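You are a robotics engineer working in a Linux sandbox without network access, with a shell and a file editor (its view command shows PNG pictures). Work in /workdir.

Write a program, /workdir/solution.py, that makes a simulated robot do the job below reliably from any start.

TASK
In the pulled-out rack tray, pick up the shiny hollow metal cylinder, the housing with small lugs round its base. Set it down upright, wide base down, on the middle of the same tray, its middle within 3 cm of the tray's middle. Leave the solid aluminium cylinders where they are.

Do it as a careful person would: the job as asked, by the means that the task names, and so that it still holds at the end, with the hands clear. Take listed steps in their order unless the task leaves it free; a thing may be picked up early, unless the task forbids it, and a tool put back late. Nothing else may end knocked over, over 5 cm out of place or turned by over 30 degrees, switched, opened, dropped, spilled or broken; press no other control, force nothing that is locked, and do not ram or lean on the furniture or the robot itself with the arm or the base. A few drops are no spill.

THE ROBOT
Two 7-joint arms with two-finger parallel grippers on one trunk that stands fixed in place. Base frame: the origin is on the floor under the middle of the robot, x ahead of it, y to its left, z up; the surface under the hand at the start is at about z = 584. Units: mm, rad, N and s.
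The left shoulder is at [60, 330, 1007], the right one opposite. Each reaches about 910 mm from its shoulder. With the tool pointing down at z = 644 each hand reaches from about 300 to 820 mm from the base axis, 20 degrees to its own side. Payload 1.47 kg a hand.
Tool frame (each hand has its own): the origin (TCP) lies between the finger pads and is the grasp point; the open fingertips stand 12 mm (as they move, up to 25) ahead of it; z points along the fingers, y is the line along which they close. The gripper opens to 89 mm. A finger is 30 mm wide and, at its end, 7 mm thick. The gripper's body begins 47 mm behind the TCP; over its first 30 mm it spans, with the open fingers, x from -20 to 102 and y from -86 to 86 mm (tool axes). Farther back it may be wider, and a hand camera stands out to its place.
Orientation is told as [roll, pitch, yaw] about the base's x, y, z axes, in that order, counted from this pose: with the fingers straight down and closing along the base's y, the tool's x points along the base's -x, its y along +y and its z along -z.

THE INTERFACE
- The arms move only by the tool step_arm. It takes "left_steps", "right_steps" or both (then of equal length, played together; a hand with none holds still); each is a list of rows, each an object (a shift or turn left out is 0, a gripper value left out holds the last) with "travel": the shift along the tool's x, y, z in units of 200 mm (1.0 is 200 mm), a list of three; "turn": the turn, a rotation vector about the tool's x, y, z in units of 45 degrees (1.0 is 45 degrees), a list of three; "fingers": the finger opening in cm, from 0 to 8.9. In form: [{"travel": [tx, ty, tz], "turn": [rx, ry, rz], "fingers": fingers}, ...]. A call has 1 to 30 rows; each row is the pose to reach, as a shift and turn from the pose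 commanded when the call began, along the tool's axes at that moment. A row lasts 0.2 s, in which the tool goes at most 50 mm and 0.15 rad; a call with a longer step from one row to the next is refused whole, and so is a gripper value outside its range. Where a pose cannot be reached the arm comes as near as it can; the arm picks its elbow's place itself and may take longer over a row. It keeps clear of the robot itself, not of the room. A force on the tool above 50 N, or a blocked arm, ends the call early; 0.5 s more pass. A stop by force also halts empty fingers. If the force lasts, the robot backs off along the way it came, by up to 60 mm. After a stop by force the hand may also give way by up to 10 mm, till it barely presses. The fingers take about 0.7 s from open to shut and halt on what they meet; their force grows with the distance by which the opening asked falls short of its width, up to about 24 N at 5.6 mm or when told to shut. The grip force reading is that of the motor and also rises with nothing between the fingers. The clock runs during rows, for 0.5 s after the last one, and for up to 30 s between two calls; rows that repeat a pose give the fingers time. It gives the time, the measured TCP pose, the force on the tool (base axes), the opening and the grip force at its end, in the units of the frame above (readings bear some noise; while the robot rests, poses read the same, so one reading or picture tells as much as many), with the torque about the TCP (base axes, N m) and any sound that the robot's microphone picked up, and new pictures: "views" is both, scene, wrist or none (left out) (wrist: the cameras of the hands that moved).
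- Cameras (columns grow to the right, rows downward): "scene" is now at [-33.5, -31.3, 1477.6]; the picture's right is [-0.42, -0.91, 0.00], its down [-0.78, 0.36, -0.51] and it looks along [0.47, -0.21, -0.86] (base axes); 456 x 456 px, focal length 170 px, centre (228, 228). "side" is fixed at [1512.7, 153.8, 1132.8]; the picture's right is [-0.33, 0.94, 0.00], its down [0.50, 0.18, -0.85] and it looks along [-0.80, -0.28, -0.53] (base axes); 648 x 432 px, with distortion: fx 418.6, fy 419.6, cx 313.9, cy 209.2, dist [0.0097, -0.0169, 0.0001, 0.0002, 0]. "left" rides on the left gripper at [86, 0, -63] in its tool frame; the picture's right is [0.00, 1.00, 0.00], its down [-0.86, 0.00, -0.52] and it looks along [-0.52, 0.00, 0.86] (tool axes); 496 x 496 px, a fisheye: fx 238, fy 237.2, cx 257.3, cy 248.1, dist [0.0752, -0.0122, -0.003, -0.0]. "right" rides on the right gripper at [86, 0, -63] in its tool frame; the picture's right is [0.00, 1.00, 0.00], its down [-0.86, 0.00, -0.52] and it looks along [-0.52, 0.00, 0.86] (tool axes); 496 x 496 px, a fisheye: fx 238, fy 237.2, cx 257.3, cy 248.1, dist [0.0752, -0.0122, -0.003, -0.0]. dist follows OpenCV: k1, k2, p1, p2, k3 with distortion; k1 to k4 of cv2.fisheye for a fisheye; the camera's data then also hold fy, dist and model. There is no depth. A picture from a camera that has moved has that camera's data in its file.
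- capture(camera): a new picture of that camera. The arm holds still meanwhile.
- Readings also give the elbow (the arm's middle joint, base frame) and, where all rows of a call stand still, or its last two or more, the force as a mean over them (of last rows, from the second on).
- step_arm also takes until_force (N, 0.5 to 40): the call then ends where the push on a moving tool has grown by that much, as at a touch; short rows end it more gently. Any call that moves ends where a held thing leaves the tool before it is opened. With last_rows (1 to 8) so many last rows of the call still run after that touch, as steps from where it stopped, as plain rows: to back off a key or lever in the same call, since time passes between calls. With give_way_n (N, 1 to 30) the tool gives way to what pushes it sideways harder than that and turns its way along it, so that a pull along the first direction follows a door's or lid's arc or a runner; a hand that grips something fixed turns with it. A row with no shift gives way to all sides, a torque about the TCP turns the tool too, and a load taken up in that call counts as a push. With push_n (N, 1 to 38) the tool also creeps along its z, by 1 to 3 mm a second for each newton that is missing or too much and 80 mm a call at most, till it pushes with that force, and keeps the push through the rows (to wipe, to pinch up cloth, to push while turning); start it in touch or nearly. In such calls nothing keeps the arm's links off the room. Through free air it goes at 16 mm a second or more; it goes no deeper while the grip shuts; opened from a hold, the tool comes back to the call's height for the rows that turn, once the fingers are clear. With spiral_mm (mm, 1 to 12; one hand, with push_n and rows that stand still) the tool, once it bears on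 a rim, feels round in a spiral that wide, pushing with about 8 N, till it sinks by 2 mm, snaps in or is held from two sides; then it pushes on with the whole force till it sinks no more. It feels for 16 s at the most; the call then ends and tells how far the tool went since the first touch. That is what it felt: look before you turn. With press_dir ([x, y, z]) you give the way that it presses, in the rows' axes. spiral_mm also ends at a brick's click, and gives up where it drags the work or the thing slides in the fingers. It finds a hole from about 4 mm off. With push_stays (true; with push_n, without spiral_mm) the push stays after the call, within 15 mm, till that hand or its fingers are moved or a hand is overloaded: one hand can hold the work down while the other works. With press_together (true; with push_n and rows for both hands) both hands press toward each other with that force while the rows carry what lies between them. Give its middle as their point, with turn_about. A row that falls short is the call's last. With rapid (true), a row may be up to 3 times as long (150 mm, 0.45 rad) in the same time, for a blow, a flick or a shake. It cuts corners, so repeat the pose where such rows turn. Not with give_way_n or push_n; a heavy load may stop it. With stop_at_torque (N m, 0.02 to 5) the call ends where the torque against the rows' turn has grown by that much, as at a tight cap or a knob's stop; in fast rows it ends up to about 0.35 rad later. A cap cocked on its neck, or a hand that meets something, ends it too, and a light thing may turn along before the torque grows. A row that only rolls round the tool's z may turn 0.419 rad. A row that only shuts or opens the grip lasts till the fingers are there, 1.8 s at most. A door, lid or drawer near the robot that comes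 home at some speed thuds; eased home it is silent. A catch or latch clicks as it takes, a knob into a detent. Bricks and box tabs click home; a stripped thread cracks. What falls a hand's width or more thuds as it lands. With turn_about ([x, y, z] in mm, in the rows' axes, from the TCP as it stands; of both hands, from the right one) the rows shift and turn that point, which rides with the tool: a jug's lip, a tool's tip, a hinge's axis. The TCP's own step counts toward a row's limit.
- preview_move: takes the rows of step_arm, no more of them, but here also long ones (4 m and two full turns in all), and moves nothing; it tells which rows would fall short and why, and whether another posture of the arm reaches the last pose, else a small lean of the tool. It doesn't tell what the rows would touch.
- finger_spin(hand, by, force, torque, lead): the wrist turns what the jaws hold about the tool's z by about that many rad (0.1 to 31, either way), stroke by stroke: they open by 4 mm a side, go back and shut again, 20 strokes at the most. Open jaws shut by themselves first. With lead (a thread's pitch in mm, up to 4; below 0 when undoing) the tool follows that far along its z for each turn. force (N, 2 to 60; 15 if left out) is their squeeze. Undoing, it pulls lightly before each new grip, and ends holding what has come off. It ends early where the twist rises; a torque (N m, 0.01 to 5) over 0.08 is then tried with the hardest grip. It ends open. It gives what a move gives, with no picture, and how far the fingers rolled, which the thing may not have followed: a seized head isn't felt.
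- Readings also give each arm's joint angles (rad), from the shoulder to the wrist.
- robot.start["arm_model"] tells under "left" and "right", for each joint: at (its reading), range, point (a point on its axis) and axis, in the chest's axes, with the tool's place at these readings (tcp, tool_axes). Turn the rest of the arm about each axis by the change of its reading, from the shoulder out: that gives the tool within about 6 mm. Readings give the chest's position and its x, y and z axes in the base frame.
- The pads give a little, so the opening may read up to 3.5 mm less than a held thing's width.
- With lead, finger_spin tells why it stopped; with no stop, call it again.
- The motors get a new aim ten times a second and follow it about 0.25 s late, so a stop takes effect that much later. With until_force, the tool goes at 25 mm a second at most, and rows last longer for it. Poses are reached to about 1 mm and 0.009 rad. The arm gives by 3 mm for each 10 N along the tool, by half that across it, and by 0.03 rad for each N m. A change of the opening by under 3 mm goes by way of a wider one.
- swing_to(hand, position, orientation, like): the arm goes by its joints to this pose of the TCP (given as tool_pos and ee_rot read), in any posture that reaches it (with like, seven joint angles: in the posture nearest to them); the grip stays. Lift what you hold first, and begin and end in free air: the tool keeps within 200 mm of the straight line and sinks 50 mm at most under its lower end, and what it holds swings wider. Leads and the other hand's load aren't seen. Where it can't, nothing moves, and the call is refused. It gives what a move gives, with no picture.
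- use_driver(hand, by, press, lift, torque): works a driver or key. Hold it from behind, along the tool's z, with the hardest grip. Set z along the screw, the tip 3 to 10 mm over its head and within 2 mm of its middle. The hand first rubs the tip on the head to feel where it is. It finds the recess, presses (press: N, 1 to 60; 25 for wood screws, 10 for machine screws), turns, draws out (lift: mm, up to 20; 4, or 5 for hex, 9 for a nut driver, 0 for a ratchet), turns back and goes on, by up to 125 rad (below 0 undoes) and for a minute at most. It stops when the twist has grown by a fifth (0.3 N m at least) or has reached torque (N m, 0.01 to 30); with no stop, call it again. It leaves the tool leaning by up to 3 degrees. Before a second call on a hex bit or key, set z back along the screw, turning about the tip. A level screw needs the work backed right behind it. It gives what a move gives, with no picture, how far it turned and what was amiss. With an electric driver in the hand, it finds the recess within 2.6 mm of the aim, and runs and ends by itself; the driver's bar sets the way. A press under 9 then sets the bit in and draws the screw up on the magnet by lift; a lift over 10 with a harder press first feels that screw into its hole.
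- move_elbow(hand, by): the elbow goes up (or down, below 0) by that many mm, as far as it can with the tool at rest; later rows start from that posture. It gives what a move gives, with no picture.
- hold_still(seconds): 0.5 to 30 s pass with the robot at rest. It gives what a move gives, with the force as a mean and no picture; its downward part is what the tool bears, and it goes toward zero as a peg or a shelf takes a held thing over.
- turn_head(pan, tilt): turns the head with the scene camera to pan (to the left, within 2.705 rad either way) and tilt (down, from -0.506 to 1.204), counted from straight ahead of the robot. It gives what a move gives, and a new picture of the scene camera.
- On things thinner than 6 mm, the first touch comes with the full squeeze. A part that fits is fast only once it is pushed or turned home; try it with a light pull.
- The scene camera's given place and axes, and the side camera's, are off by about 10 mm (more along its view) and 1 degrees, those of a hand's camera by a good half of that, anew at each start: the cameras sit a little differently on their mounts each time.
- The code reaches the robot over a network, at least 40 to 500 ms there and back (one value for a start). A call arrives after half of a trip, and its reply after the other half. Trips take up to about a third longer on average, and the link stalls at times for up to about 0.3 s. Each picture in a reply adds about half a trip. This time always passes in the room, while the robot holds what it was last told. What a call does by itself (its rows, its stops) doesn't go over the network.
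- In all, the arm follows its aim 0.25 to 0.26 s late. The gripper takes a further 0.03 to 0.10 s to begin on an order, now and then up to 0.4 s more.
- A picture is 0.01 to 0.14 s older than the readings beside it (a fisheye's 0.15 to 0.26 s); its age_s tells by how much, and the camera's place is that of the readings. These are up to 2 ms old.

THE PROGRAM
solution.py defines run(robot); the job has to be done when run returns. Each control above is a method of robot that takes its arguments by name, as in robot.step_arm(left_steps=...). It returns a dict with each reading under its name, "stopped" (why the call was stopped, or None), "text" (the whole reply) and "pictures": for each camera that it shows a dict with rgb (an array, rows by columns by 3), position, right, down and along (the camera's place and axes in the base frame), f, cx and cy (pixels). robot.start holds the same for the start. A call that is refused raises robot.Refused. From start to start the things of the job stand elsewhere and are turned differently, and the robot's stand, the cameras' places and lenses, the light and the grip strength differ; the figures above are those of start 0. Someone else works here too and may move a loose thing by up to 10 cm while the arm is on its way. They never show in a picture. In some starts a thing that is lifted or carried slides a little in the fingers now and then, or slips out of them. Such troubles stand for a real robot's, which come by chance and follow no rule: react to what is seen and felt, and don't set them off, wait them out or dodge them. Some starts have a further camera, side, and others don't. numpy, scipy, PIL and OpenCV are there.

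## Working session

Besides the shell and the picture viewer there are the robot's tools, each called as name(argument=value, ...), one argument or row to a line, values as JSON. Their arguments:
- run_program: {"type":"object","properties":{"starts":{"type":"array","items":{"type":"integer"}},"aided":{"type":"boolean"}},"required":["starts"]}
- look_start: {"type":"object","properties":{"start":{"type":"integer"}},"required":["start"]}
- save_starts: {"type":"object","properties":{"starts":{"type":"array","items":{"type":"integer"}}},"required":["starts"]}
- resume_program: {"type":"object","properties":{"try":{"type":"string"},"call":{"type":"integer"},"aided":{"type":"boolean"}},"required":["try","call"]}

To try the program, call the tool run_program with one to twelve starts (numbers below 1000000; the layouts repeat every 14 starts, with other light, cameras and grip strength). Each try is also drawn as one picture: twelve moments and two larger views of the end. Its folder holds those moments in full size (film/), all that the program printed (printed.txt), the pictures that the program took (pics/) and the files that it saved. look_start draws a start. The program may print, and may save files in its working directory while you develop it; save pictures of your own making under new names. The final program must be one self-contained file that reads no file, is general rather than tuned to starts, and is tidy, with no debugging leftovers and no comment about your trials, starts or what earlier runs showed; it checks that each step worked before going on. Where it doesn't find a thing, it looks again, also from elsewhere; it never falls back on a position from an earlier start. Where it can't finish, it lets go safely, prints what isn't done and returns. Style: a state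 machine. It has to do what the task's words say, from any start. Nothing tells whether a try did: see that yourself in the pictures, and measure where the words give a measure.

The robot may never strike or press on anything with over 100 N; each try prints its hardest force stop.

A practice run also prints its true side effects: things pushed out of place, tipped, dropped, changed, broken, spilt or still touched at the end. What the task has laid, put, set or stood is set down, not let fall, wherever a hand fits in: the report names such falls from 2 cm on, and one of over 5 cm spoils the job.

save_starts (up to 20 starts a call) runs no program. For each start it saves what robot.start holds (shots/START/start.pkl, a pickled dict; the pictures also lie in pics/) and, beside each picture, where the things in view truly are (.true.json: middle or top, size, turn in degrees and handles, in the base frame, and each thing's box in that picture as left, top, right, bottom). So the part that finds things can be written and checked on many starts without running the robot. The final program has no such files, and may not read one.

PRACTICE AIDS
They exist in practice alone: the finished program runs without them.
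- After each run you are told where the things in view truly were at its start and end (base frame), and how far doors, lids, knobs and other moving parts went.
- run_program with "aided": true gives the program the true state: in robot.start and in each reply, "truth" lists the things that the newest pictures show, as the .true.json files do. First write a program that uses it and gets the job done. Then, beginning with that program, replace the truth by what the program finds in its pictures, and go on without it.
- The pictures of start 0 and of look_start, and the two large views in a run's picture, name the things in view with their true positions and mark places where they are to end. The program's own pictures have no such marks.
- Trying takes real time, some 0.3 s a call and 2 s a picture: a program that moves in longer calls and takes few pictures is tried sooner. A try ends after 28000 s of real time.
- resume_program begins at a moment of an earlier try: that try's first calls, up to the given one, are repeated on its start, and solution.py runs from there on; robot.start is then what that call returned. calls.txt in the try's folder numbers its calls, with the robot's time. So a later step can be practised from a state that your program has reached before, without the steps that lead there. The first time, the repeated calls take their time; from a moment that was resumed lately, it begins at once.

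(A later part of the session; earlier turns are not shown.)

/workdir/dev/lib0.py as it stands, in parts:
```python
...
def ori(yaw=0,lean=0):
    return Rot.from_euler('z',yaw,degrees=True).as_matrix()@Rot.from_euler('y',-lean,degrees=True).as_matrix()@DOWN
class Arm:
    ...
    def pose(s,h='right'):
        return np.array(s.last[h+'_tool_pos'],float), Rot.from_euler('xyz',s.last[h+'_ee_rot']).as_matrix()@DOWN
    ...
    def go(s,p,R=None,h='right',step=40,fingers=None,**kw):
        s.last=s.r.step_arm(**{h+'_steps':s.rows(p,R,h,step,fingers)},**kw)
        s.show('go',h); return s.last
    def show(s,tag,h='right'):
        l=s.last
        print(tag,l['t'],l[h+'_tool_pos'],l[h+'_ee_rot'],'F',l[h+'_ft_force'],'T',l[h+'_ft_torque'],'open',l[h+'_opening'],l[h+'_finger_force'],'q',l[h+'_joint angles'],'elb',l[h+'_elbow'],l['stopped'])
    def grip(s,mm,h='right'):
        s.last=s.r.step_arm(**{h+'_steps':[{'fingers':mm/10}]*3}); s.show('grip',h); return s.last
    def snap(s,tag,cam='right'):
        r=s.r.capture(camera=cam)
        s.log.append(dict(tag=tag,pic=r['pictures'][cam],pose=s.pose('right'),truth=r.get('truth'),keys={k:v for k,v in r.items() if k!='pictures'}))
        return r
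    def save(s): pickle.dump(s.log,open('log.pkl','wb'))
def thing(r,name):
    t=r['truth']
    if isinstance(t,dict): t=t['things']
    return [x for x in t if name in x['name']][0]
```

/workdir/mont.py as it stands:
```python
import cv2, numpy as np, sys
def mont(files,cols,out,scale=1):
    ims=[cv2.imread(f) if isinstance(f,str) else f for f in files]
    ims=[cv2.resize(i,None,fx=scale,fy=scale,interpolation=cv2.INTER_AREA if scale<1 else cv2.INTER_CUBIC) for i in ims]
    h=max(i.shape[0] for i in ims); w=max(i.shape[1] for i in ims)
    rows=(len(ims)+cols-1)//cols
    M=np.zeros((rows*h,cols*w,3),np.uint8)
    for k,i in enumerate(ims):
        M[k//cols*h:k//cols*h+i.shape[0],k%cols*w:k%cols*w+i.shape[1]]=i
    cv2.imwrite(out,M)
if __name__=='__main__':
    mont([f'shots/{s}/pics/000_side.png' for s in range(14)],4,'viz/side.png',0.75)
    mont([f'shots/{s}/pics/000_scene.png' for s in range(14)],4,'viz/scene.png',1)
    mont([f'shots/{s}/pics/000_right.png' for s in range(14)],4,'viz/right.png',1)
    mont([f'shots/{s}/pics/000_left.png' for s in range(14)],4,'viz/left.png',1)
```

View /workdir/viz/a.png

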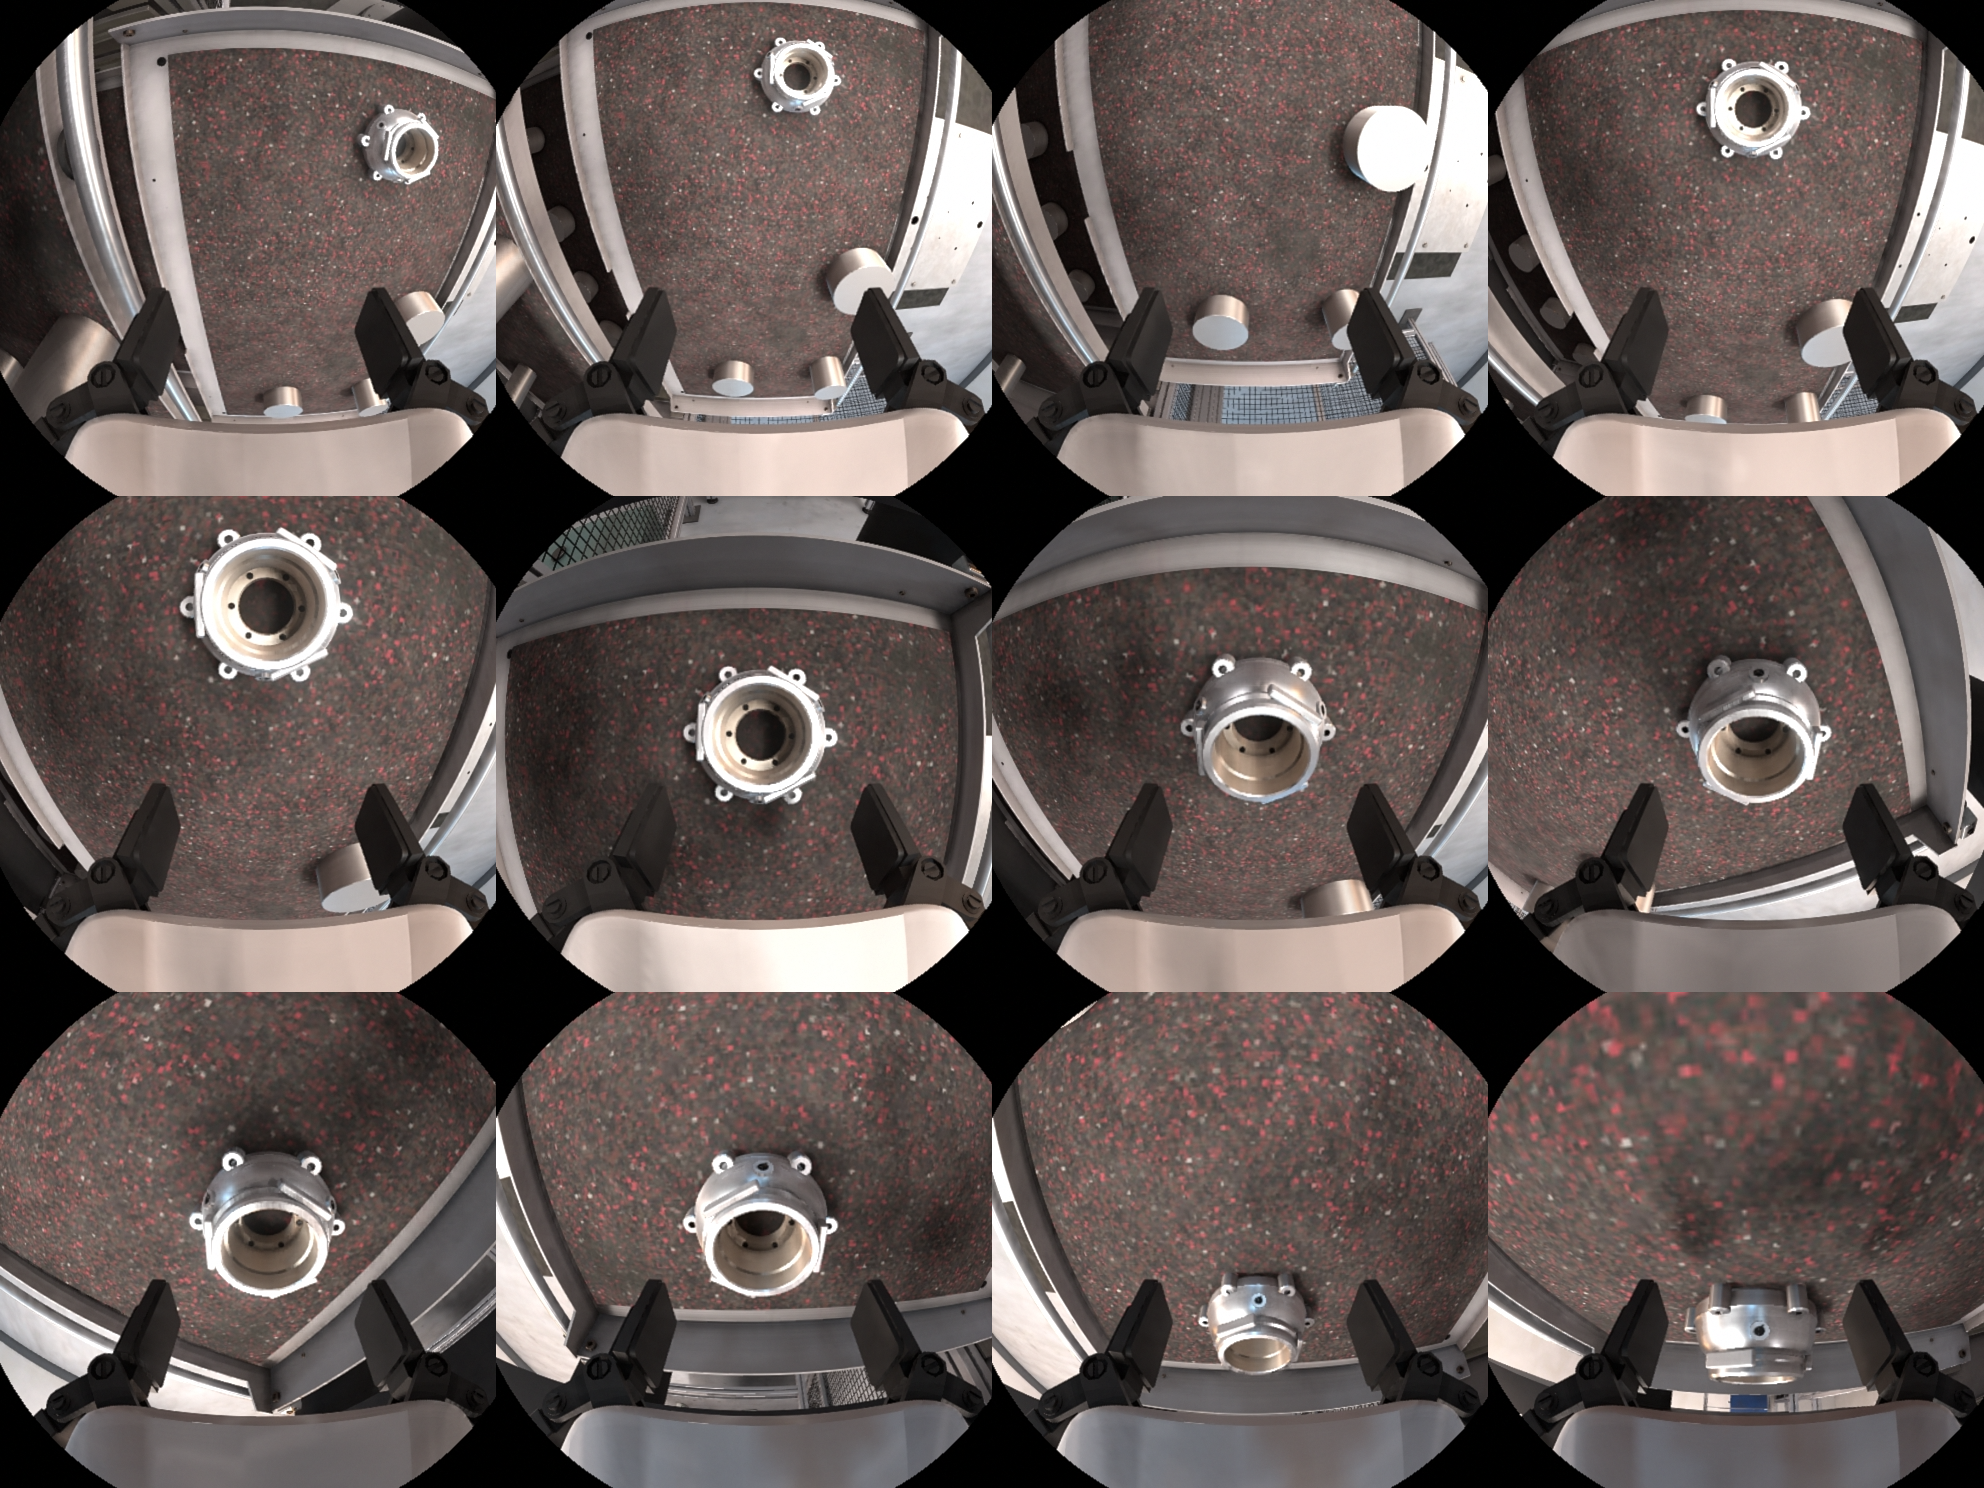

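```bash
cd /workdir; cat > dev/cam.py <<'E'
import numpy as np, cv2
def project(p,X):
    A=np.array([p['right'],p['down'],p['along']])
    c=(X-np.array(p['position']))@A.T
    if p.get('model')=='fisheye':
        r=np.hypot(c[...,0],c[...,1])+1e-9; th=np.arctan2(r,c[...,2]); k=p['dist']; t2=th*th
        d=th*(1+t2*(k[0]+t2*(k[1]+t2*(k[2]+t2*k[3]))))
        d=np.where(th>1.3,100,d)
        return np.stack([p['cx']+p['f']*d*c[...,0]/r,p['cy']+p['fy']*d*c[...,1]/r],-1)
    return np.stack([p['cx']+p['f']*c[...,0]/c[...,2],p['cy']+p.get('fy',p['f'])*c[...,1]/c[...,2]],-1)
def plane(p,o,u,v,nu,nv):
    a,b=np.meshgrid(np.arange(nu),np.arange(nv))
    X=np.array(o)+a[...,None]*np.array(u)+b[...,None]*np.array(v)
    m=project(p,X).astype(np.float32)
    return cv2.remap(p['rgb'],m[...,0],m[...,1],cv2.INTER_CUBIC)[...,::-1].copy()
def grid(im,step,col=(0,255,0)):
    o=im.copy(); o[::step]=col; o[:,::step]=col
    return cv2.addWeighted(im,.75,o,.25,0)
E
python3 -c "
import pickle,cv2,sys
sys.path.insert(0,'dev')
from cam import *
from mont import mont
L={l['tag']:l for l in pickle.load(open('runs/002_start0/log.pkl','rb'))[:12]}
s=.25
a=grid(plane(L['h2']['pic'],[312-80,-247+80,640],[s,0,0],[0,-s,0],640,640),40)
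b=grid(plane(L['h3']['pic'],[312-80,-247+80,598],[s,0,0],[0,-s,0],640,640),40)
c=grid(plane(L['h9']['pic'],[312,-247-80,684],[0,s,0],[0,0,-s],640,640),40)
mont([a,b,c],3,'viz/a.png')
ims=[grid(plane(L[k]['pic'],[100,52,584],[1.25,0,0],[0,-1.25,0],960,560),40) for k in ('start','s1','s2','h8')]
mont(ims,2,'viz/b.png')
"
```

```text
(no output)
```

View /workdir/viz/a.png

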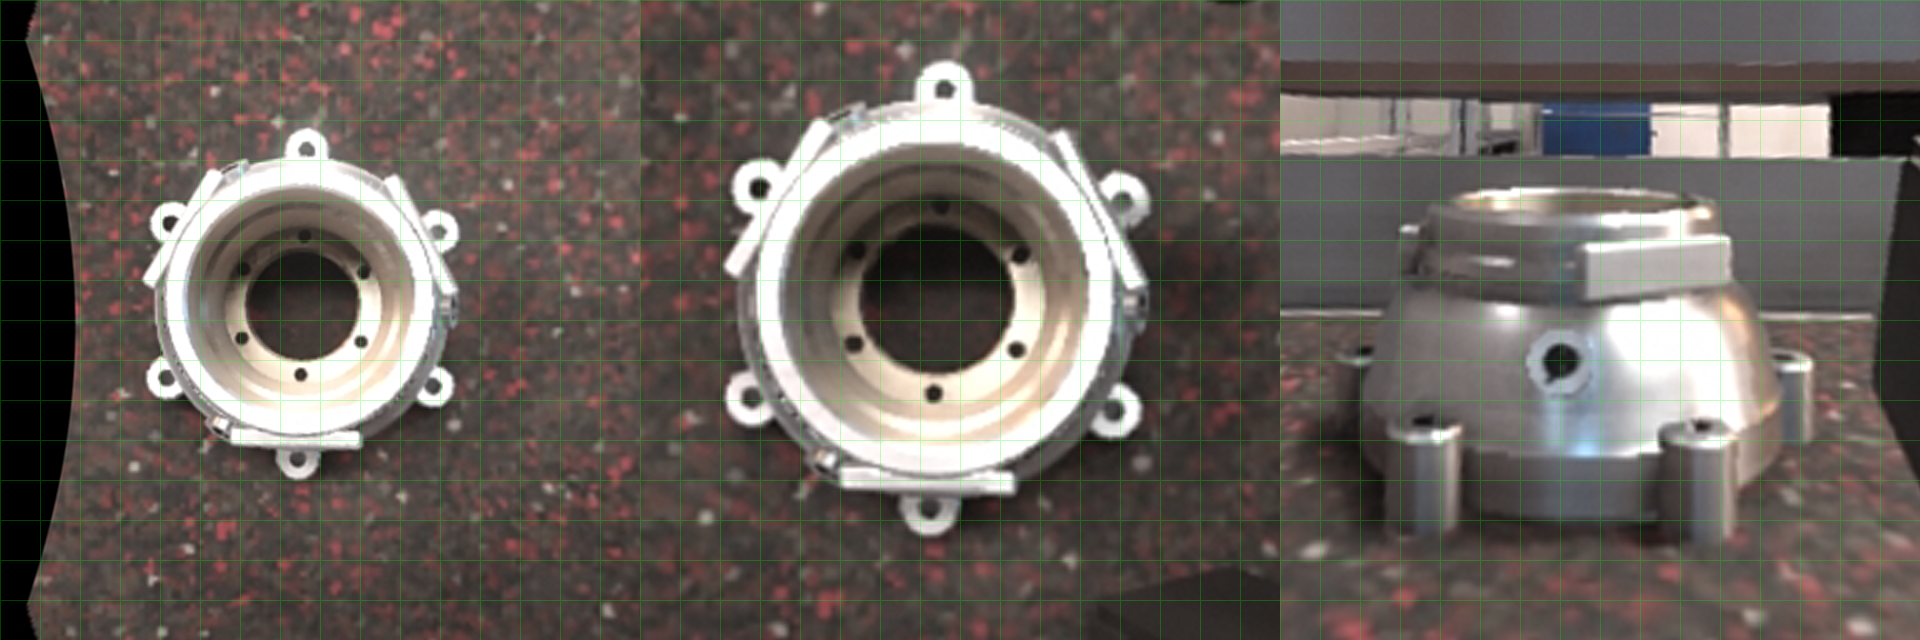

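View /workdir/viz/b.png

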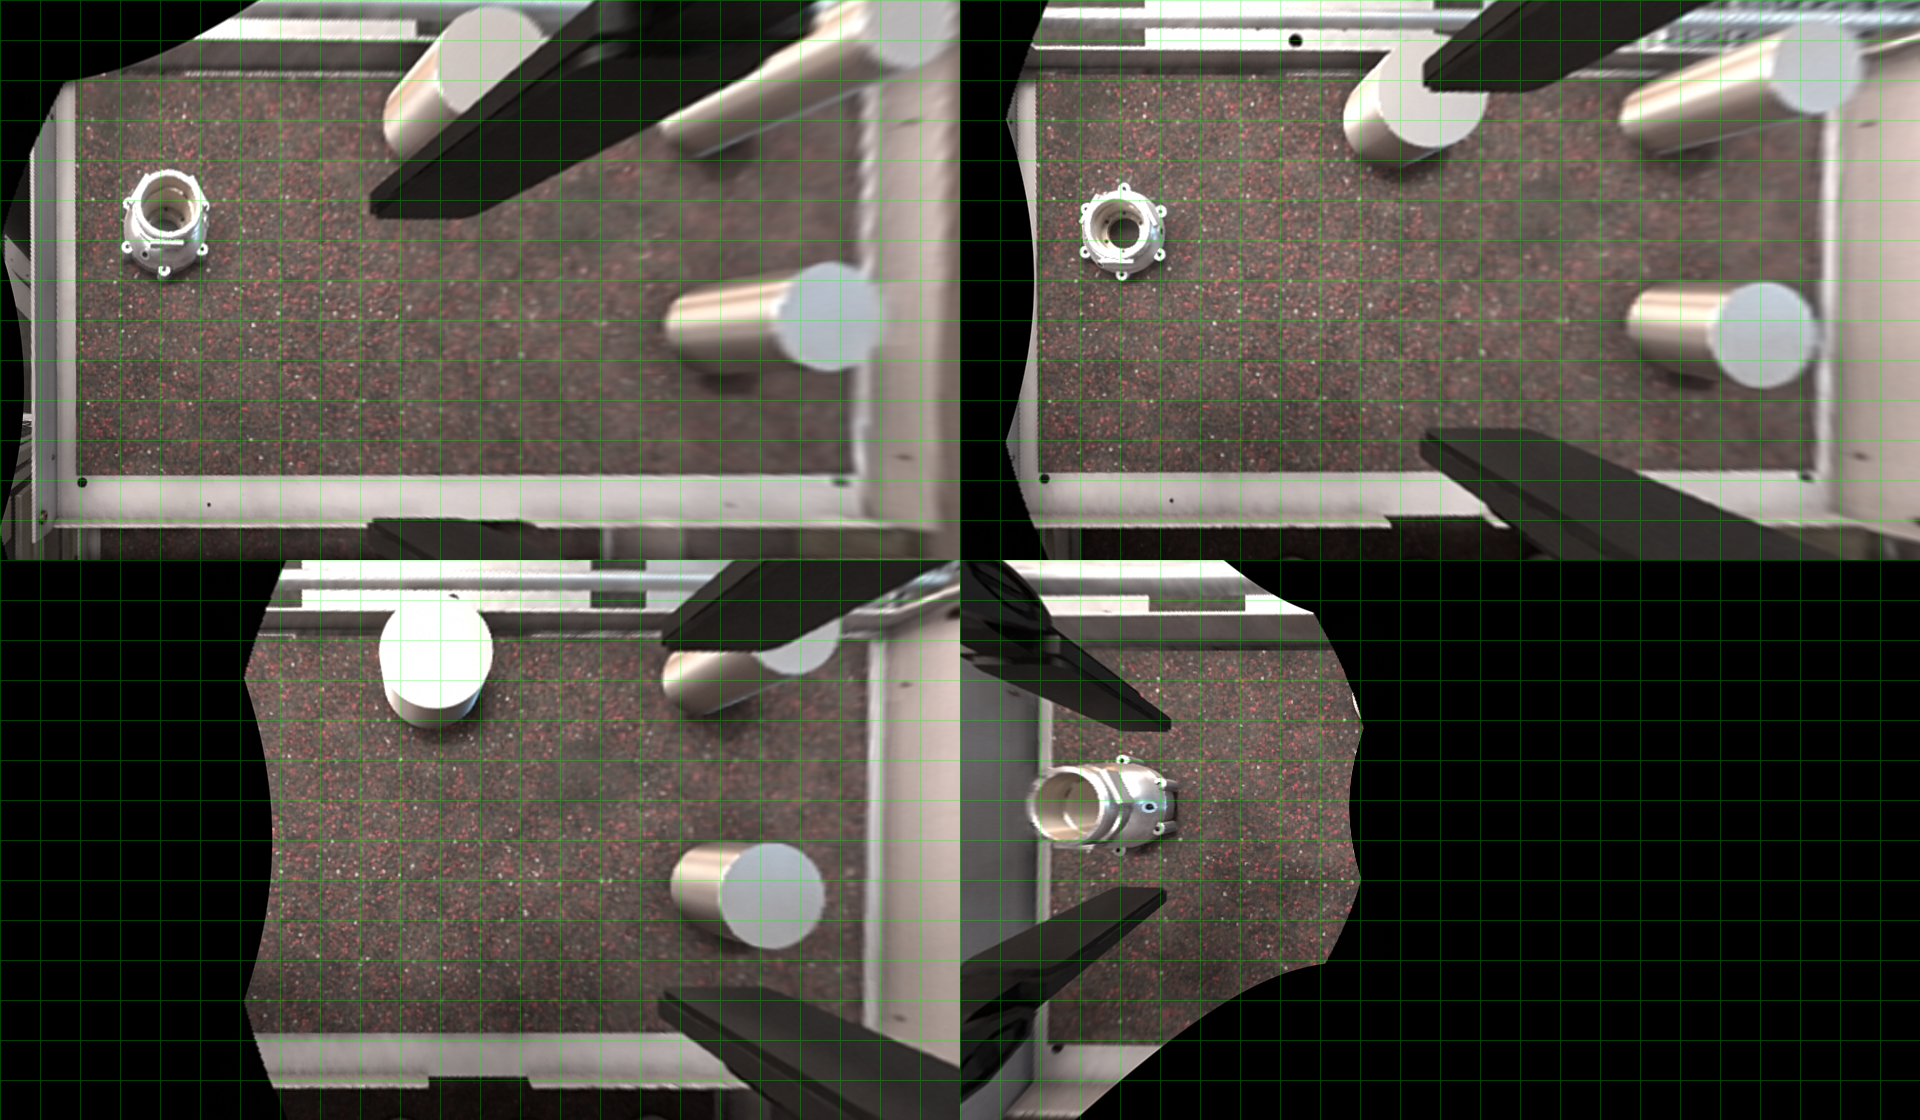

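```bash
cd /workdir; python3 -c "
import pickle,numpy as np
from scipy.spatial.transform import Rotation as Rot
for s in range(20):
    d=pickle.load(open(f'shots/{s}/start.pkl','rb')); p=d['pictures']['right']
    R=Rot.from_euler('xyz',d['right_ee_rot']).as_matrix()@np.diag([-1,1,-1.])
    print(s,d['right_joint angles'],d['right_elbow'],(R.T@(p['position']-d['right_tool_pos'])).round(0),(R.T@p['along']).round(2),p['f'],p['cx'],p['cy'],p['rgb'].shape[:2])
"
cat dev/lib0.py > solution.py; cat >> solution.py <<'E'
def run(robot):
    a=Arm(robot)
    h=thing(robot.start,'housing'); H=np.array(h['centre']); T=np.array(thing(robot.start,'rack tray')['top'])
    def still():
        a.last=robot.hold_still(seconds=0.6); a.show('still')
    a.go([480,230,900],ori(),h='left')
    a.go([450,T[1],850],ori(90))
    yaw=180+((h['yaw']-30+30)%60-30)
    a.go([H[0],H[1],700],ori(yaw)); still()
    for z in (672,668,664,660,655,650,645,641,638,635):
        a.go([H[0],H[1],z],ori(yaw),step=10); still()
        a.grip(55); a.grip(89)
    a.go([H[0],H[1],600],ori(yaw),step=4,until_force=4); print(a.last['text']); still()
    a.go([H[0],H[1],641],ori(yaw),step=10); still()
    a.grip(0); still()
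    a.go([H[0],H[1],681],ori(yaw),step=10); still(); a.snap('held')
    a.go([T[0],T[1],681],ori(180),step=25); still(); a.snap('held2'); a.snap('held2','side')
    a.go([T[0],T[1],630],ori(180),step=4,until_force=4); print(a.last['text']); still()
    a.grip(89)
    a.go([T[0],T[1],760],ori(180),step=25); still(); a.snap('end')
    a.save()
E
```

```text
0 [-1.183, -0.421, 0.911, 2.707, 0.487, 0.763, 2.461] [66.0, -230.3, 1288.1] [ 87.  -1. -62.] [-0.52  0.    0.86] 238.0 257.3 248.1 (496, 496)
1 [-1.176, -0.237, 0.742, 2.623, 0.248, 0.71, 2.505] [82.5, -286.2, 1303.3] [ 86.   1. -62.] [-0.52 -0.    0.86] 238.0 257.3 248.1 (496, 496)
2 [-1.063, -0.504, 0.874, 2.81, 0.571, 0.757, 2.45] [40.6, -210.5, 1282.1] [ 85.   1. -62.] [-0.52  0.    0.86] 238.0 257.3 248.1 (496, 496)
3 [-0.942, -1.101, 0.716, 2.803, 0.641, 1.365, 2.424] [-55.2, -113.3, 1174.9] [ 85.   0. -62.] [-0.52 -0.    0.86] 238.0 257.3 248.1 (496, 496)
4 [-1.196, -0.401, 0.892, 2.698, 0.459, 0.757, 2.454] [67.0, -235.0, 1288.1] [ 85.   0. -62.] [-0.52 -0.    0.86] 238.0 257.3 248.1 (496, 496)
5 [-0.969, -0.447, 0.602, 2.77, 0.354, 0.78, 2.471] [35.9, -241.5, 1290.8] [ 87.  -0. -62.] [-0.52  0.    0.86] 238.0 257.3 248.1 (496, 496)
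6 [-1.119, -0.675, 0.92, 2.763, 0.661, 0.946, 2.393] [28.9, -171.9, 1255.3] [ 87.  -0. -62.] [-0.51  0.    0.86] 238.0 257.3 248.1 (496, 496)
7 [-0.932, -0.593, 0.592, 2.882, 0.44, 0.82, 2.407] [6.3, -210.8, 1274.6] [ 85.  -1. -62.] [-0.52 -0.    0.86] 238.0 257.3 248.1 (496, 496)
8 [-1.002, -0.981, 1.044, 2.73, 0.871, 1.22, 2.517] [-24.4, -111.7, 1191.5] [ 87.  -1. -62.] [-0.52 -0.    0.86] 238.0 257.3 248.1 (496, 496)
9 [-0.97, -0.895, 1.077, 2.782, 0.881, 1.098, 2.527] [-23.2, -128.0, 1209.9] [ 87.   1. -62.] [-0.52 -0.    0.86] 238.0 257.3 248.1 (496, 496)
10 [-1.669, -0.675, 1.587, 2.29, 0.822, 1.021, 2.552] [131.1, -150.5, 1237.1] [ 87.   0. -62.] [-0.52 -0.    0.86] 238.0 257.3 248.1 (496, 496)
11 [-0.904, -0.513, 0.929, 2.787, 0.597, 0.773, 2.646] [22.4, -213.7, 1275.5] [ 87.   0. -62.] [-0.52 -0.    0.86] 238.0 257.3 248.1 (496, 496)
12 [-0.979, -0.81, 1.148, 2.737, 0.881, 1.028, 2.597] [-8.8, -136.9, 1224.9] [ 85.   1. -62.] [-0.52  0.    0.86] 238.0 257.3 248.1 (496, 496)
13 [-0.99, -0.805, 1.169, 2.744, 0.902, 1.011, 2.585] [-6.2, -137.7, 1225.7] [ 86.   1. -62.] [-0.52 -0.    0.86] 238.0 257.3 248.1 (496, 496)
14 [-0.976, -0.468, 0.93, 2.806, 0.583, 0.716, 2.578] [38.2, -219.5, 1282.4] [ 85.  -0. -62.] [-0.52 -0.    0.86] 238.0 257.3 248.1 (496, 496)
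15 [-1.093, -0.717, 0.785, 2.768, 0.581, 1.009, 2.36] [18.7, -169.0, 1249.8] [ 85.  -0. -62.] [-0.52 -0.    0.86] 238.0 257.3 248.1 (496, 496)
16 [-0.918, -0.684, 0.81, 2.705, 0.565, 1.025, 2.588] [-3.2, -181.1, 1257.7] [ 85.  -1. -62.] [-0.52 -0.    0.86] 238.0 257.3 248.1 (496, 496)
17 [-0.951, -0.785, 0.784, 2.738, 0.593, 1.1, 2.506] [-15.0, -160.3, 1241.2] [ 86.  -1. -62.] [-0.52  0.    0.86] 238.0 257.3 248.1 (496, 496)
18 [-1.182, -0.562, 0.841, 2.543, 0.476, 1.049, 2.468] [49.5, -194.5, 1273.3] [ 87.   0. -62.] [-0.52  0.    0.86] 238.0 257.3 248.1 (496, 496)
19 [-1.148, -0.335, 0.864, 2.525, 0.335, 0.866, 2.608] [71.2, -259.0, 1293.9] [ 86.  -1. -62.] [-0.52  0.    0.86] 238.0 257.3 248.1 (496, 496)
```

run_program(
  starts=[0],
  aided=true,
)

```text
start 0: the program ran to its end; ended at 86 s after 63 calls; force stops 0; side effects: none; picture: runs/003_start0/film.png
truly, at the start (base frame, mm): machined housing middle [312.0, -247.0, 612.0], turned 148.0 degrees; upper middle rack tray top [700.0, -298.0, 584.0], turned 180.0 degrees; 89 x 160 mm aluminium billet middle [504.0, -640.0, 841.0], turned -160.0 degrees; 120 x 57 mm aluminium disc middle [646.0, -104.0, 612.0], turned -175.0 degrees; plywood offcut middle [409.0, -668.0, 977.0], turned 180.0 degrees; upper middle rack drawer middle [700.0, -306.0, 576.0], slid to 527.0 (shut 0.0, open 527.0)
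truly, at the end (base frame, mm): machined housing middle [701.0, -298.0, 612.0], turned 147.0 degrees; upper middle rack tray top [700.0, -298.0, 584.0], turned 180.0 degrees; upper middle rack drawer middle [700.0, -306.0, 576.0], slid to 527.0 (shut 0.0, open 527.0); 120 x 57 mm aluminium disc middle [646.0, -104.0, 612.0], turned -175.0 degrees; 114 x 57 mm aluminium disc middle [1006.0, -363.0, 612.0], turned -70.0 degrees; upper middle drawer runner middle [700.0, -604.0, 563.0], slid to 263.5 (shut 0.0, open 266.0); 90 x 90 mm aluminium billet middle [981.0, -101.0, 629.0], turned -140.0 degrees; 89 x 160 mm aluminium billet middle [504.0, -640.0, 841.0], turned -160.0 degrees
truly, parts that move: upper middle rack drawer slides from 0 (shut) to 527 (open) mm: 527 at the start, 527 to 527 on the way, 527 at the end; upper middle drawer runner slides from 0 (shut) to 266 (open) mm: 263.5 at the start, 263.5 to 263.5 on the way, 263.5 at the end
1264.7] None
go 75.8 [698.7, -297.0, 681.1] [0.002, 0.005, 3.14] F [0.9, 0.1, -4.2] T [-0.03, -0.01, 0.01] open 73.6 23.1 q [-0.319, 1.07, 0.511, 1.384, -0.614, 0.843, 0.382] elb [333.5, -391.8, 1108.8] None
still 77.0 [698.6, -297.2, 681.5] [0.002, 0.005, 3.14] F [-0.2, 0.3, -4.7] T [0.0, 0.02, 0.02] open 73.6 23.3 q [-0.321, 1.07, 0.511, 1.384, -0.614, 0.843, 0.382] elb [335.4, -394.7, 1107.1] None
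go 80.4 [701.2, -297.8, 640.8] [-0.002, -0.003, -3.135] F [-0.9, 0.3, -2.8] T [0.05, -0.04, -0.02] open 73.6 23.2 q [-0.305, 1.18, 0.504, 1.306, -0.654, 0.824, 0.377] elb [342.7, -395.2, 1077.0] stopped in row 13 (right hand): the force on the tool changed by as much as was asked; the commanded pose now lies on the row's line, as far along as the tool got
t: 80.4
left_tool_pos: [479.1, 229.6, 902.6]
left_ee_rot: [0.0, 0.0, -0.002]
left_ft_force: [0.2, -0.3, 0.0]
left_ft_torque: [0.0, 0.03, 0.0]
left_opening: 88.7
left_finger_force: 0.0
left_joint angles: [0.051, -0.047, 0.182, 2.29, 0.01, 0.897, -2.916]
left_elbow: [96.7, 321.4, 1302.5]
right_tool_pos: [701.2, -297.8, 640.8]
right_ee_rot: [-0.002, -0.003, -3.135]
right_ft_force: [-0.9, 0.3, -2.8]
right_ft_torque: [0.05, -0.04, -0.02]
right_opening: 73.6
right_finger_force: 23.2
right_joint angles: [-0.305, 1.18, 0.504, 1.306, -0.654, 0.824, 0.377]
right_elbow: [342.7, -395.2, 1077.0]
right joints allow a turn about the tool's z of: [3.316, -3.491]
chest position: [0.0, 0.1, 1007.1]
chest axes: [[1.0, 0.0, -0.0001], [0.0, 1.0, 0.0], [0.0001, 0.0, 1.0]]
head pan, tilt: [-0.429, 1.033]
stopped in row 13 (right hand): the force on the tool changed by as much as was asked; the commanded pose now lies on the row's line, as far along as the tool got
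still 81.6 [700.7, -298.5, 641.0] [-0.002, -0.003, -3.135] F [0.9, 0.7, -3.3] T [0.06, -0.04, 0.01] open 73.6 23.1 q [-0.307, 1.178, 0.504, 1.309, -0.654, 0.824, 0.377] elb [343.4, -391.6, 1079.0] None
grip 83.0 [700.6, -298.4, 641.0] [-0.002, -0.003, -3.135] F [-0.2, 1.1, 0.4] T [0.0, -0.04, -0.01] open 89.1 0.0 q [-0.307, 1.178, 0.504, 1.309, -0.654, 0.824, 0.375] elb [343.4, -391.6, 1079.0] None
go 84.6 [698.1, -298.1, 759.0] [0.0, -0.002, 3.14] F [0.0, 0.9, -0.2] T [0.0, -0.02, 0.01] open 89.1 0.0 q [-0.361, 0.925, 0.572, 1.419, -0.555, 0.962, 0.353] elb [311.0, -394.5, 1146.8] None
still 85.8 [698.5, -297.9, 759.4] [0.0, 0.0, 3.14] F [0.5, 0.3, 0.5] T [0.02, 0.0, 0.0] open 89.1 0.1 q [-0.36, 0.927, 0.572, 1.415, -0.555, 0.963, 0.353] elb [311.0, -394.5, 1146.8] None
```

```bash
cd /workdir; grep -E '^(go|still|grip)' runs/003_start0/printed.txt | awk 'NR<=4 || !/^go/ || NR>44' | sed -E 's/ q \[[^]]*\] elb \[[^]]*\]//' | cut -c1-170; grep -E '^go' runs/003_start0/printed.txt | sed -E 's/ F .* q / q /' | cut -c1-170 | sed -n '2,4p;14,18p'
```

```text
go 2.1 [479.1, 229.9, 902.6] [-0.002, 0.0, 0.0] F [-0.5, 0.6, 0.7] T [0.02, 0.02, 0.02] open 88.7 0.0 None
go 5.2 [452.1, -296.9, 851.0] [-0.002, -0.002, 1.571] F [-1.3, 0.3, 0.7] T [0.05, -0.03, 0.02] open 89.1 0.1 None
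go 8.0 [309.6, -248.7, 699.8] [0.003, 0.001, 3.11] F [0.1, 0.2, -0.4] T [0.0, 0.0, 0.01] open 89.1 0.0 None
still 9.2 [309.6, -248.8, 699.6] [0.003, 0.0, 3.108] F [0.0, -0.2, -0.5] T [0.05, -0.01, 0.01] open 89.1 0.1 None
still 11.6 [312.4, -247.6, 673.0] [0.004, 0.0, 3.107] F [-0.1, 0.7, 0.7] T [-0.04, 0.01, 0.0] open 89.1 0.1 None
grip 13.2 [312.4, -247.5, 672.9] [0.004, 0.0, 3.107] F [0.1, -0.2, -1.0] T [0.04, 0.0, -0.01] open 54.9 0.1 None
grip 14.8 [312.4, -247.5, 672.9] [0.004, 0.0, 3.107] F [-0.2, -0.2, 0.5] T [-0.04, 0.01, 0.01] open 88.7 0.1 None
still 16.8 [311.8, -246.4, 666.6] [-0.007, -0.003, 3.107] F [0.2, 1.5, 0.1] T [0.0, -0.02, 0.0] open 88.7 0.0 None
grip 18.4 [311.8, -246.4, 666.6] [-0.007, -0.003, 3.107] F [0.6, 0.1, -0.2] T [0.02, -0.02, 0.01] open 55.0 0.1 None
grip 20.0 [311.8, -246.4, 666.6] [-0.007, -0.003, 3.107] F [0.8, 0.4, 0.1] T [-0.02, -0.02, -0.02] open 88.7 0.0 None
still 22.1 [312.3, -246.4, 664.1] [0.003, 0.0, 3.107] F [-0.1, -0.1, 0.0] T [0.02, 0.01, 0.02] open 88.7 0.1 None
grip 23.6 [312.4, -246.5, 664.1] [0.003, 0.0, 3.107] F [-0.3, 0.0, 0.5] T [0.0, -0.01, 0.01] open 54.9 0.1 None
grip 25.2 [312.3, -246.4, 664.1] [0.003, 0.0, 3.107] F [0.3, 0.2, 0.1] T [-0.02, -0.01, 0.0] open 88.7 0.1 None
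still 27.2 [312.1, -246.5, 658.9] [0.003, 0.0, 3.107] F [-0.7, 0.1, -0.4] T [-0.02, -0.02, -0.02] open 88.7 0.1 None
grip 29.1 [312.1, -246.8, 661.8] [0.0, 0.0, 3.101] F [-0.3, -0.1, 1.3] T [-0.04, -0.01, -0.01] open 55.6 0.1 stopped in row 3 (right hand): the held thing left the tool; 
grip 30.7 [312.2, -246.7, 661.8] [0.0, 0.0, 3.103] F [-0.3, -1.0, -0.9] T [0.01, -0.03, -0.01] open 88.3 0.1 None
still 32.7 [312.3, -246.8, 654.3] [0.0, 0.0, 3.103] F [0.3, 0.8, -0.2] T [0.03, 0.0, 0.0] open 88.3 0.0 None
grip 34.3 [312.3, -247.0, 654.4] [0.0, 0.0, 3.114] F [0.1, -0.5, 0.0] T [0.14, 0.0, 0.04] open 70.7 24.5 None
grip 35.9 [312.2, -247.0, 654.5] [0.0, 0.0, 3.105] F [-0.4, 0.5, 0.9] T [0.02, -0.02, 0.0] open 88.7 0.0 None
still 37.9 [312.0, -247.0, 649.2] [0.0, 0.0, 3.105] F [-0.8, 0.3, 0.6] T [0.02, -0.01, 0.0] open 88.7 0.1 None
grip 39.3 [312.0, -246.9, 650.0] [0.0, 0.0, 3.108] F [-0.3, -0.4, 5.5] T [-0.33, 0.08, 0.07] open 71.9 24.2 None
grip 40.7 [312.0, -246.9, 650.0] [0.0, 0.0, 3.108] F [-0.5, 0.8, -0.2] T [-0.03, -0.02, -0.02] open 88.7 0.1 None
still 42.7 [311.7, -246.9, 644.6] [0.0, 0.0, 3.108] F [0.0, 0.0, 0.0] T [-0.01, -0.03, -0.03] open 88.7 0.1 None
grip 44.1 [311.7, -247.0, 644.7] [0.0, 0.0, 3.11] F [0.5, 0.7, 0.0] T [0.05, -0.01, 0.02] open 73.5 24.3 None
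grip 45.5 [311.6, -246.9, 644.7] [0.0, 0.0, 3.11] F [-0.5, -0.6, 0.7] T [0.02, -0.01, 0.01] open 89.0 0.1 None
still 47.5 [311.7, -247.0, 641.2] [0.0, 0.0, 3.11] F [-0.3, 0.3, 0.4] T [-0.02, -0.01, 0.01] open 89.0 0.1 None
grip 48.9 [311.8, -247.0, 641.3] [0.0, 0.002, 3.105] F [-0.8, -1.1, 2.8] T [0.15, -0.06, 0.11] open 74.4 23.9 None
grip 50.3 [311.8, -247.0, 641.3] [0.0, 0.002, 3.105] F [-0.9, -0.1, 0.4] T [0.0, 0.0, 0.01] open 88.6 0.1 None
still 52.2 [311.3, -248.0, 637.2] [0.0, 0.002, 3.105] F [0.2, 0.5, 0.2] T [0.02, 0.02, 0.02] open 88.6 0.1 None
grip 53.9 [311.7, -247.9, 638.5] [0.0, 0.002, 3.106] F [0.9, -0.7, 0.9] T [0.15, -0.16, -0.05] open 75.0 23.9 None
grip 55.7 [311.4, -248.0, 638.5] [-0.002, 0.0, 3.105] F [0.6, 0.5, -0.3] T [0.0, 0.0, -0.02] open 88.8 0.1 None
still 57.7 [313.6, -245.5, 634.6] [-0.002, 0.0, 3.105] F [0.8, -0.4, -0.1] T [0.01, -0.01, -0.02] open 88.8 0.0 None
grip 59.3 [314.0, -246.8, 638.7] [0.0, 0.002, 3.106] F [2.0, -4.4, 9.6] T [0.32, -0.16, -0.09] open 74.7 23.8 None
grip 61.1 [314.4, -246.6, 638.8] [0.0, 0.0, 3.105] F [-0.3, 0.0, 0.7] T [0.01, 0.02, 0.04] open 88.9 0.1 None
go 62.7 [313.0, -246.8, 621.8] [-0.002, 0.0, 3.105] F [0.5, 1.0, 1.4] T [0.06, -0.02, -0.03] open 88.9 0.8 stopped in row 5 (right hand): the force on the tool changed by
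still 63.9 [312.6, -247.2, 622.0] [-0.002, 0.0, 3.105] F [-0.1, 2.0, 1.3] T [0.04, 0.01, -0.02] open 88.9 0.9 None
go 64.9 [310.9, -246.2, 640.1] [0.0, -0.002, 3.105] F [0.1, -0.6, 0.0] T [-0.03, 0.0, -0.01] open 88.9 0.1 None
still 66.1 [311.2, -246.0, 640.0] [0.0, -0.002, 3.105] F [-0.2, 0.3, 0.1] T [-0.01, 0.01, -0.01] open 88.9 0.0 None
grip 67.7 [311.4, -246.2, 640.6] [0.002, 0.0, 3.114] F [-1.4, -1.5, 6.2] T [0.06, -0.01, 0.17] open 73.6 23.6 None
still 68.9 [311.6, -245.9, 640.9] [0.0, 0.0, 3.112] F [-0.8, -0.2, 5.3] T [-0.42, 0.06, 0.11] open 73.6 23.5 None
go 70.5 [312.0, -247.2, 680.1] [0.003, -0.002, 3.103] F [0.3, 0.5, -4.2] T [-0.01, 0.01, -0.05] open 73.6 23.3 None
still 71.7 [312.5, -247.0, 679.7] [0.003, -0.002, 3.103] F [-0.7, -0.2, -4.8] T [0.0, 0.0, 0.01] open 73.6 22.9 None
go 75.8 [698.7, -297.0, 681.1] [0.002, 0.005, 3.14] F [0.9, 0.1, -4.2] T [-0.03, -0.01, 0.01] open 73.6 23.1 None
still 77.0 [698.6, -297.2, 681.5] [0.002, 0.005, 3.14] F [-0.2, 0.3, -4.7] T [0.0, 0.02, 0.02] open 73.6 23.3 None
go 80.4 [701.2, -297.8, 640.8] [-0.002, -0.003, -3.135] F [-0.9, 0.3, -2.8] T [0.05, -0.04, -0.02] open 73.6 23.2 stopped in row 13 (right hand): the force on the tool ch
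still 81.6 [700.7, -298.5, 641.0] [-0.002, -0.003, -3.135] F [0.9, 0.7, -3.3] T [0.06, -0.04, 0.01] open 73.6 23.1 None
grip 83.0 [700.6, -298.4, 641.0] [-0.002, -0.003, -3.135] F [-0.2, 1.1, 0.4] T [0.0, -0.04, -0.01] open 89.1 0.0 None
go 84.6 [698.1, -298.1, 759.0] [0.0, -0.002, 3.14] F [0.0, 0.9, -0.2] T [0.0, -0.02, 0.01] open 89.1 0.0 None
still 85.8 [698.5, -297.9, 759.4] [0.0, 0.0, 3.14] F [0.5, 0.3, 0.5] T [0.02, 0.0, 0.0] open 89.1 0.1 None
go 5.2 [452.1, -296.9, 851.0] [-0.002, -0.002, 1.571] q [-0.878, -0.12, 0.963, 2.485, 0.15, 0.73, 1.539] elb [91.5, -298.3, 1302.8] None
go 8.0 [309.6, -248.7, 699.8] [0.003, 0.001, 3.11] q [-0.405, 0.232, 0.461, 2.866, -1.016, 0.124, 1.091] elb [171.6, -349.9, 1280.5] None
go 10.4 [312.5, -247.5, 672.9] [0.004, 0.0, 3.107] q [-0.206, 0.382, 0.227, 2.751, -1.391, 0.089, 1.429] elb [213.4, -350.4, 1262.5] None
go 62.7 [313.0, -246.8, 621.8] [-0.002, 0.0, 3.105] q [-0.204, 0.641, 0.22, 2.559, -1.913, 0.136, 1.925] elb [271.9, -362.1, 1212.6] stopped in row 5 (right hand): the fo
go 64.9 [310.9, -246.2, 640.1] [0.0, -0.002, 3.105] q [-0.168, 0.552, 0.187, 2.62, -1.778, 0.099, 1.808] elb [258.7, -351.9, 1231.0] None
go 70.5 [312.0, -247.2, 680.1] [0.003, -0.002, 3.103] q [-0.23, 0.34, 0.262, 2.786, -1.264, 0.093, 1.319] elb [204.0, -352.0, 1264.7] None
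go 75.8 [698.7, -297.0, 681.1] [0.002, 0.005, 3.14] q [-0.319, 1.07, 0.511, 1.384, -0.614, 0.843, 0.382] elb [333.5, -391.8, 1108.8] None
go 80.4 [701.2, -297.8, 640.8] [-0.002, -0.003, -3.135] q [-0.305, 1.18, 0.504, 1.306, -0.654, 0.824, 0.377] elb [342.7, -395.2, 1077.0] stopped in row 13 (right hand): t
```

View /workdir/runs/003_start0/film.png

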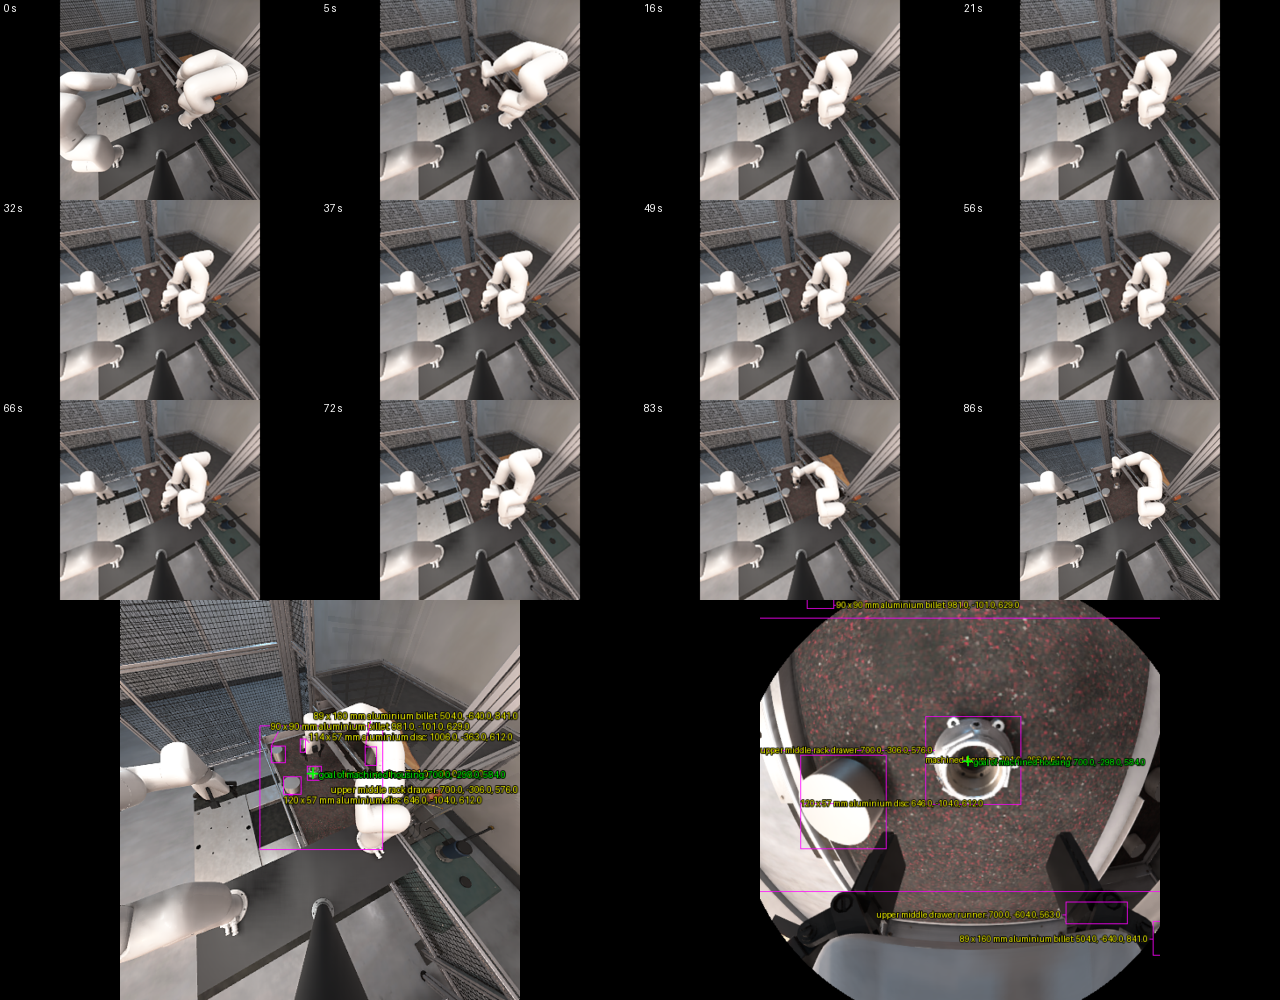

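```bash
cd /workdir; cat dev/lib0.py > solution.py; cat >> solution.py <<'E'
def run(robot):
    a=Arm(robot)
    h=thing(robot.start,'housing'); T=np.array(thing(robot.start,'rack tray')['top'])
    def go(p,R,step=40,**kw):
        rows=a.rows(p,R,'right',step); rows+=[rows[-1]]*2
        a.last=robot.step_arm(right_steps=rows,**kw); a.show('go')
    def snap(tag):
        nonlocal h
        r=a.snap(tag)
        try: h=thing(r,'housing')
        except IndexError: pass
        print('TRUTH',tag,[(t['name'][:8],t['centre'],t['yaw'],t['tilt']) for t in r['truth'] if 'housing' in t['name'] or '120 x' in t['name']])
    a.log.append(dict(tag='v0',pic=robot.start['pictures']['right'],pose=a.pose(),truth=robot.start['truth']))
    a.go([480,230,900],ori(),h='left')
    go([T[0]-280,T[1],874],ori()); snap('v1')
    go([T[0]-30,T[1],874],ori(0,20)); snap('v2')
    go([T[0]-100,T[1],834],ori(90)); snap('v3')
    go([T[0]-150,T[1],784],ori(179)); snap('v4')
    lean=-{700:0,750:8,800:18}[int(T[0])]
    def grasp():
        return ori(180+((h['yaw'])%60-30),lean), np.array([*h['centre'][:2],642.])
    R,G=grasp(); go(G+[0,0,100],R); snap('v5')
    R,G=grasp(); go(G+[0,0,35],R,20); snap('v6')
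    R,G=grasp(); go(G+[0,0,35],R,20)
    go(G,R,5,until_force=6); snap('v7')
    a.grip(0); snap('v8')
    go(G+[0,0,40],R,10); snap('v9')
    R=ori(180,lean)
    go([G[0],T[1],682],R,20); snap('v10')
    go([T[0],T[1],682],R,20); snap('v11')
    go([T[0],T[1],635],R,4,until_force=5)
    a.grip(89)
    go([T[0],T[1],742],R,20); snap('v12')
    a.save()
    print(' '*1500)
E
```

```text
(no output)
```

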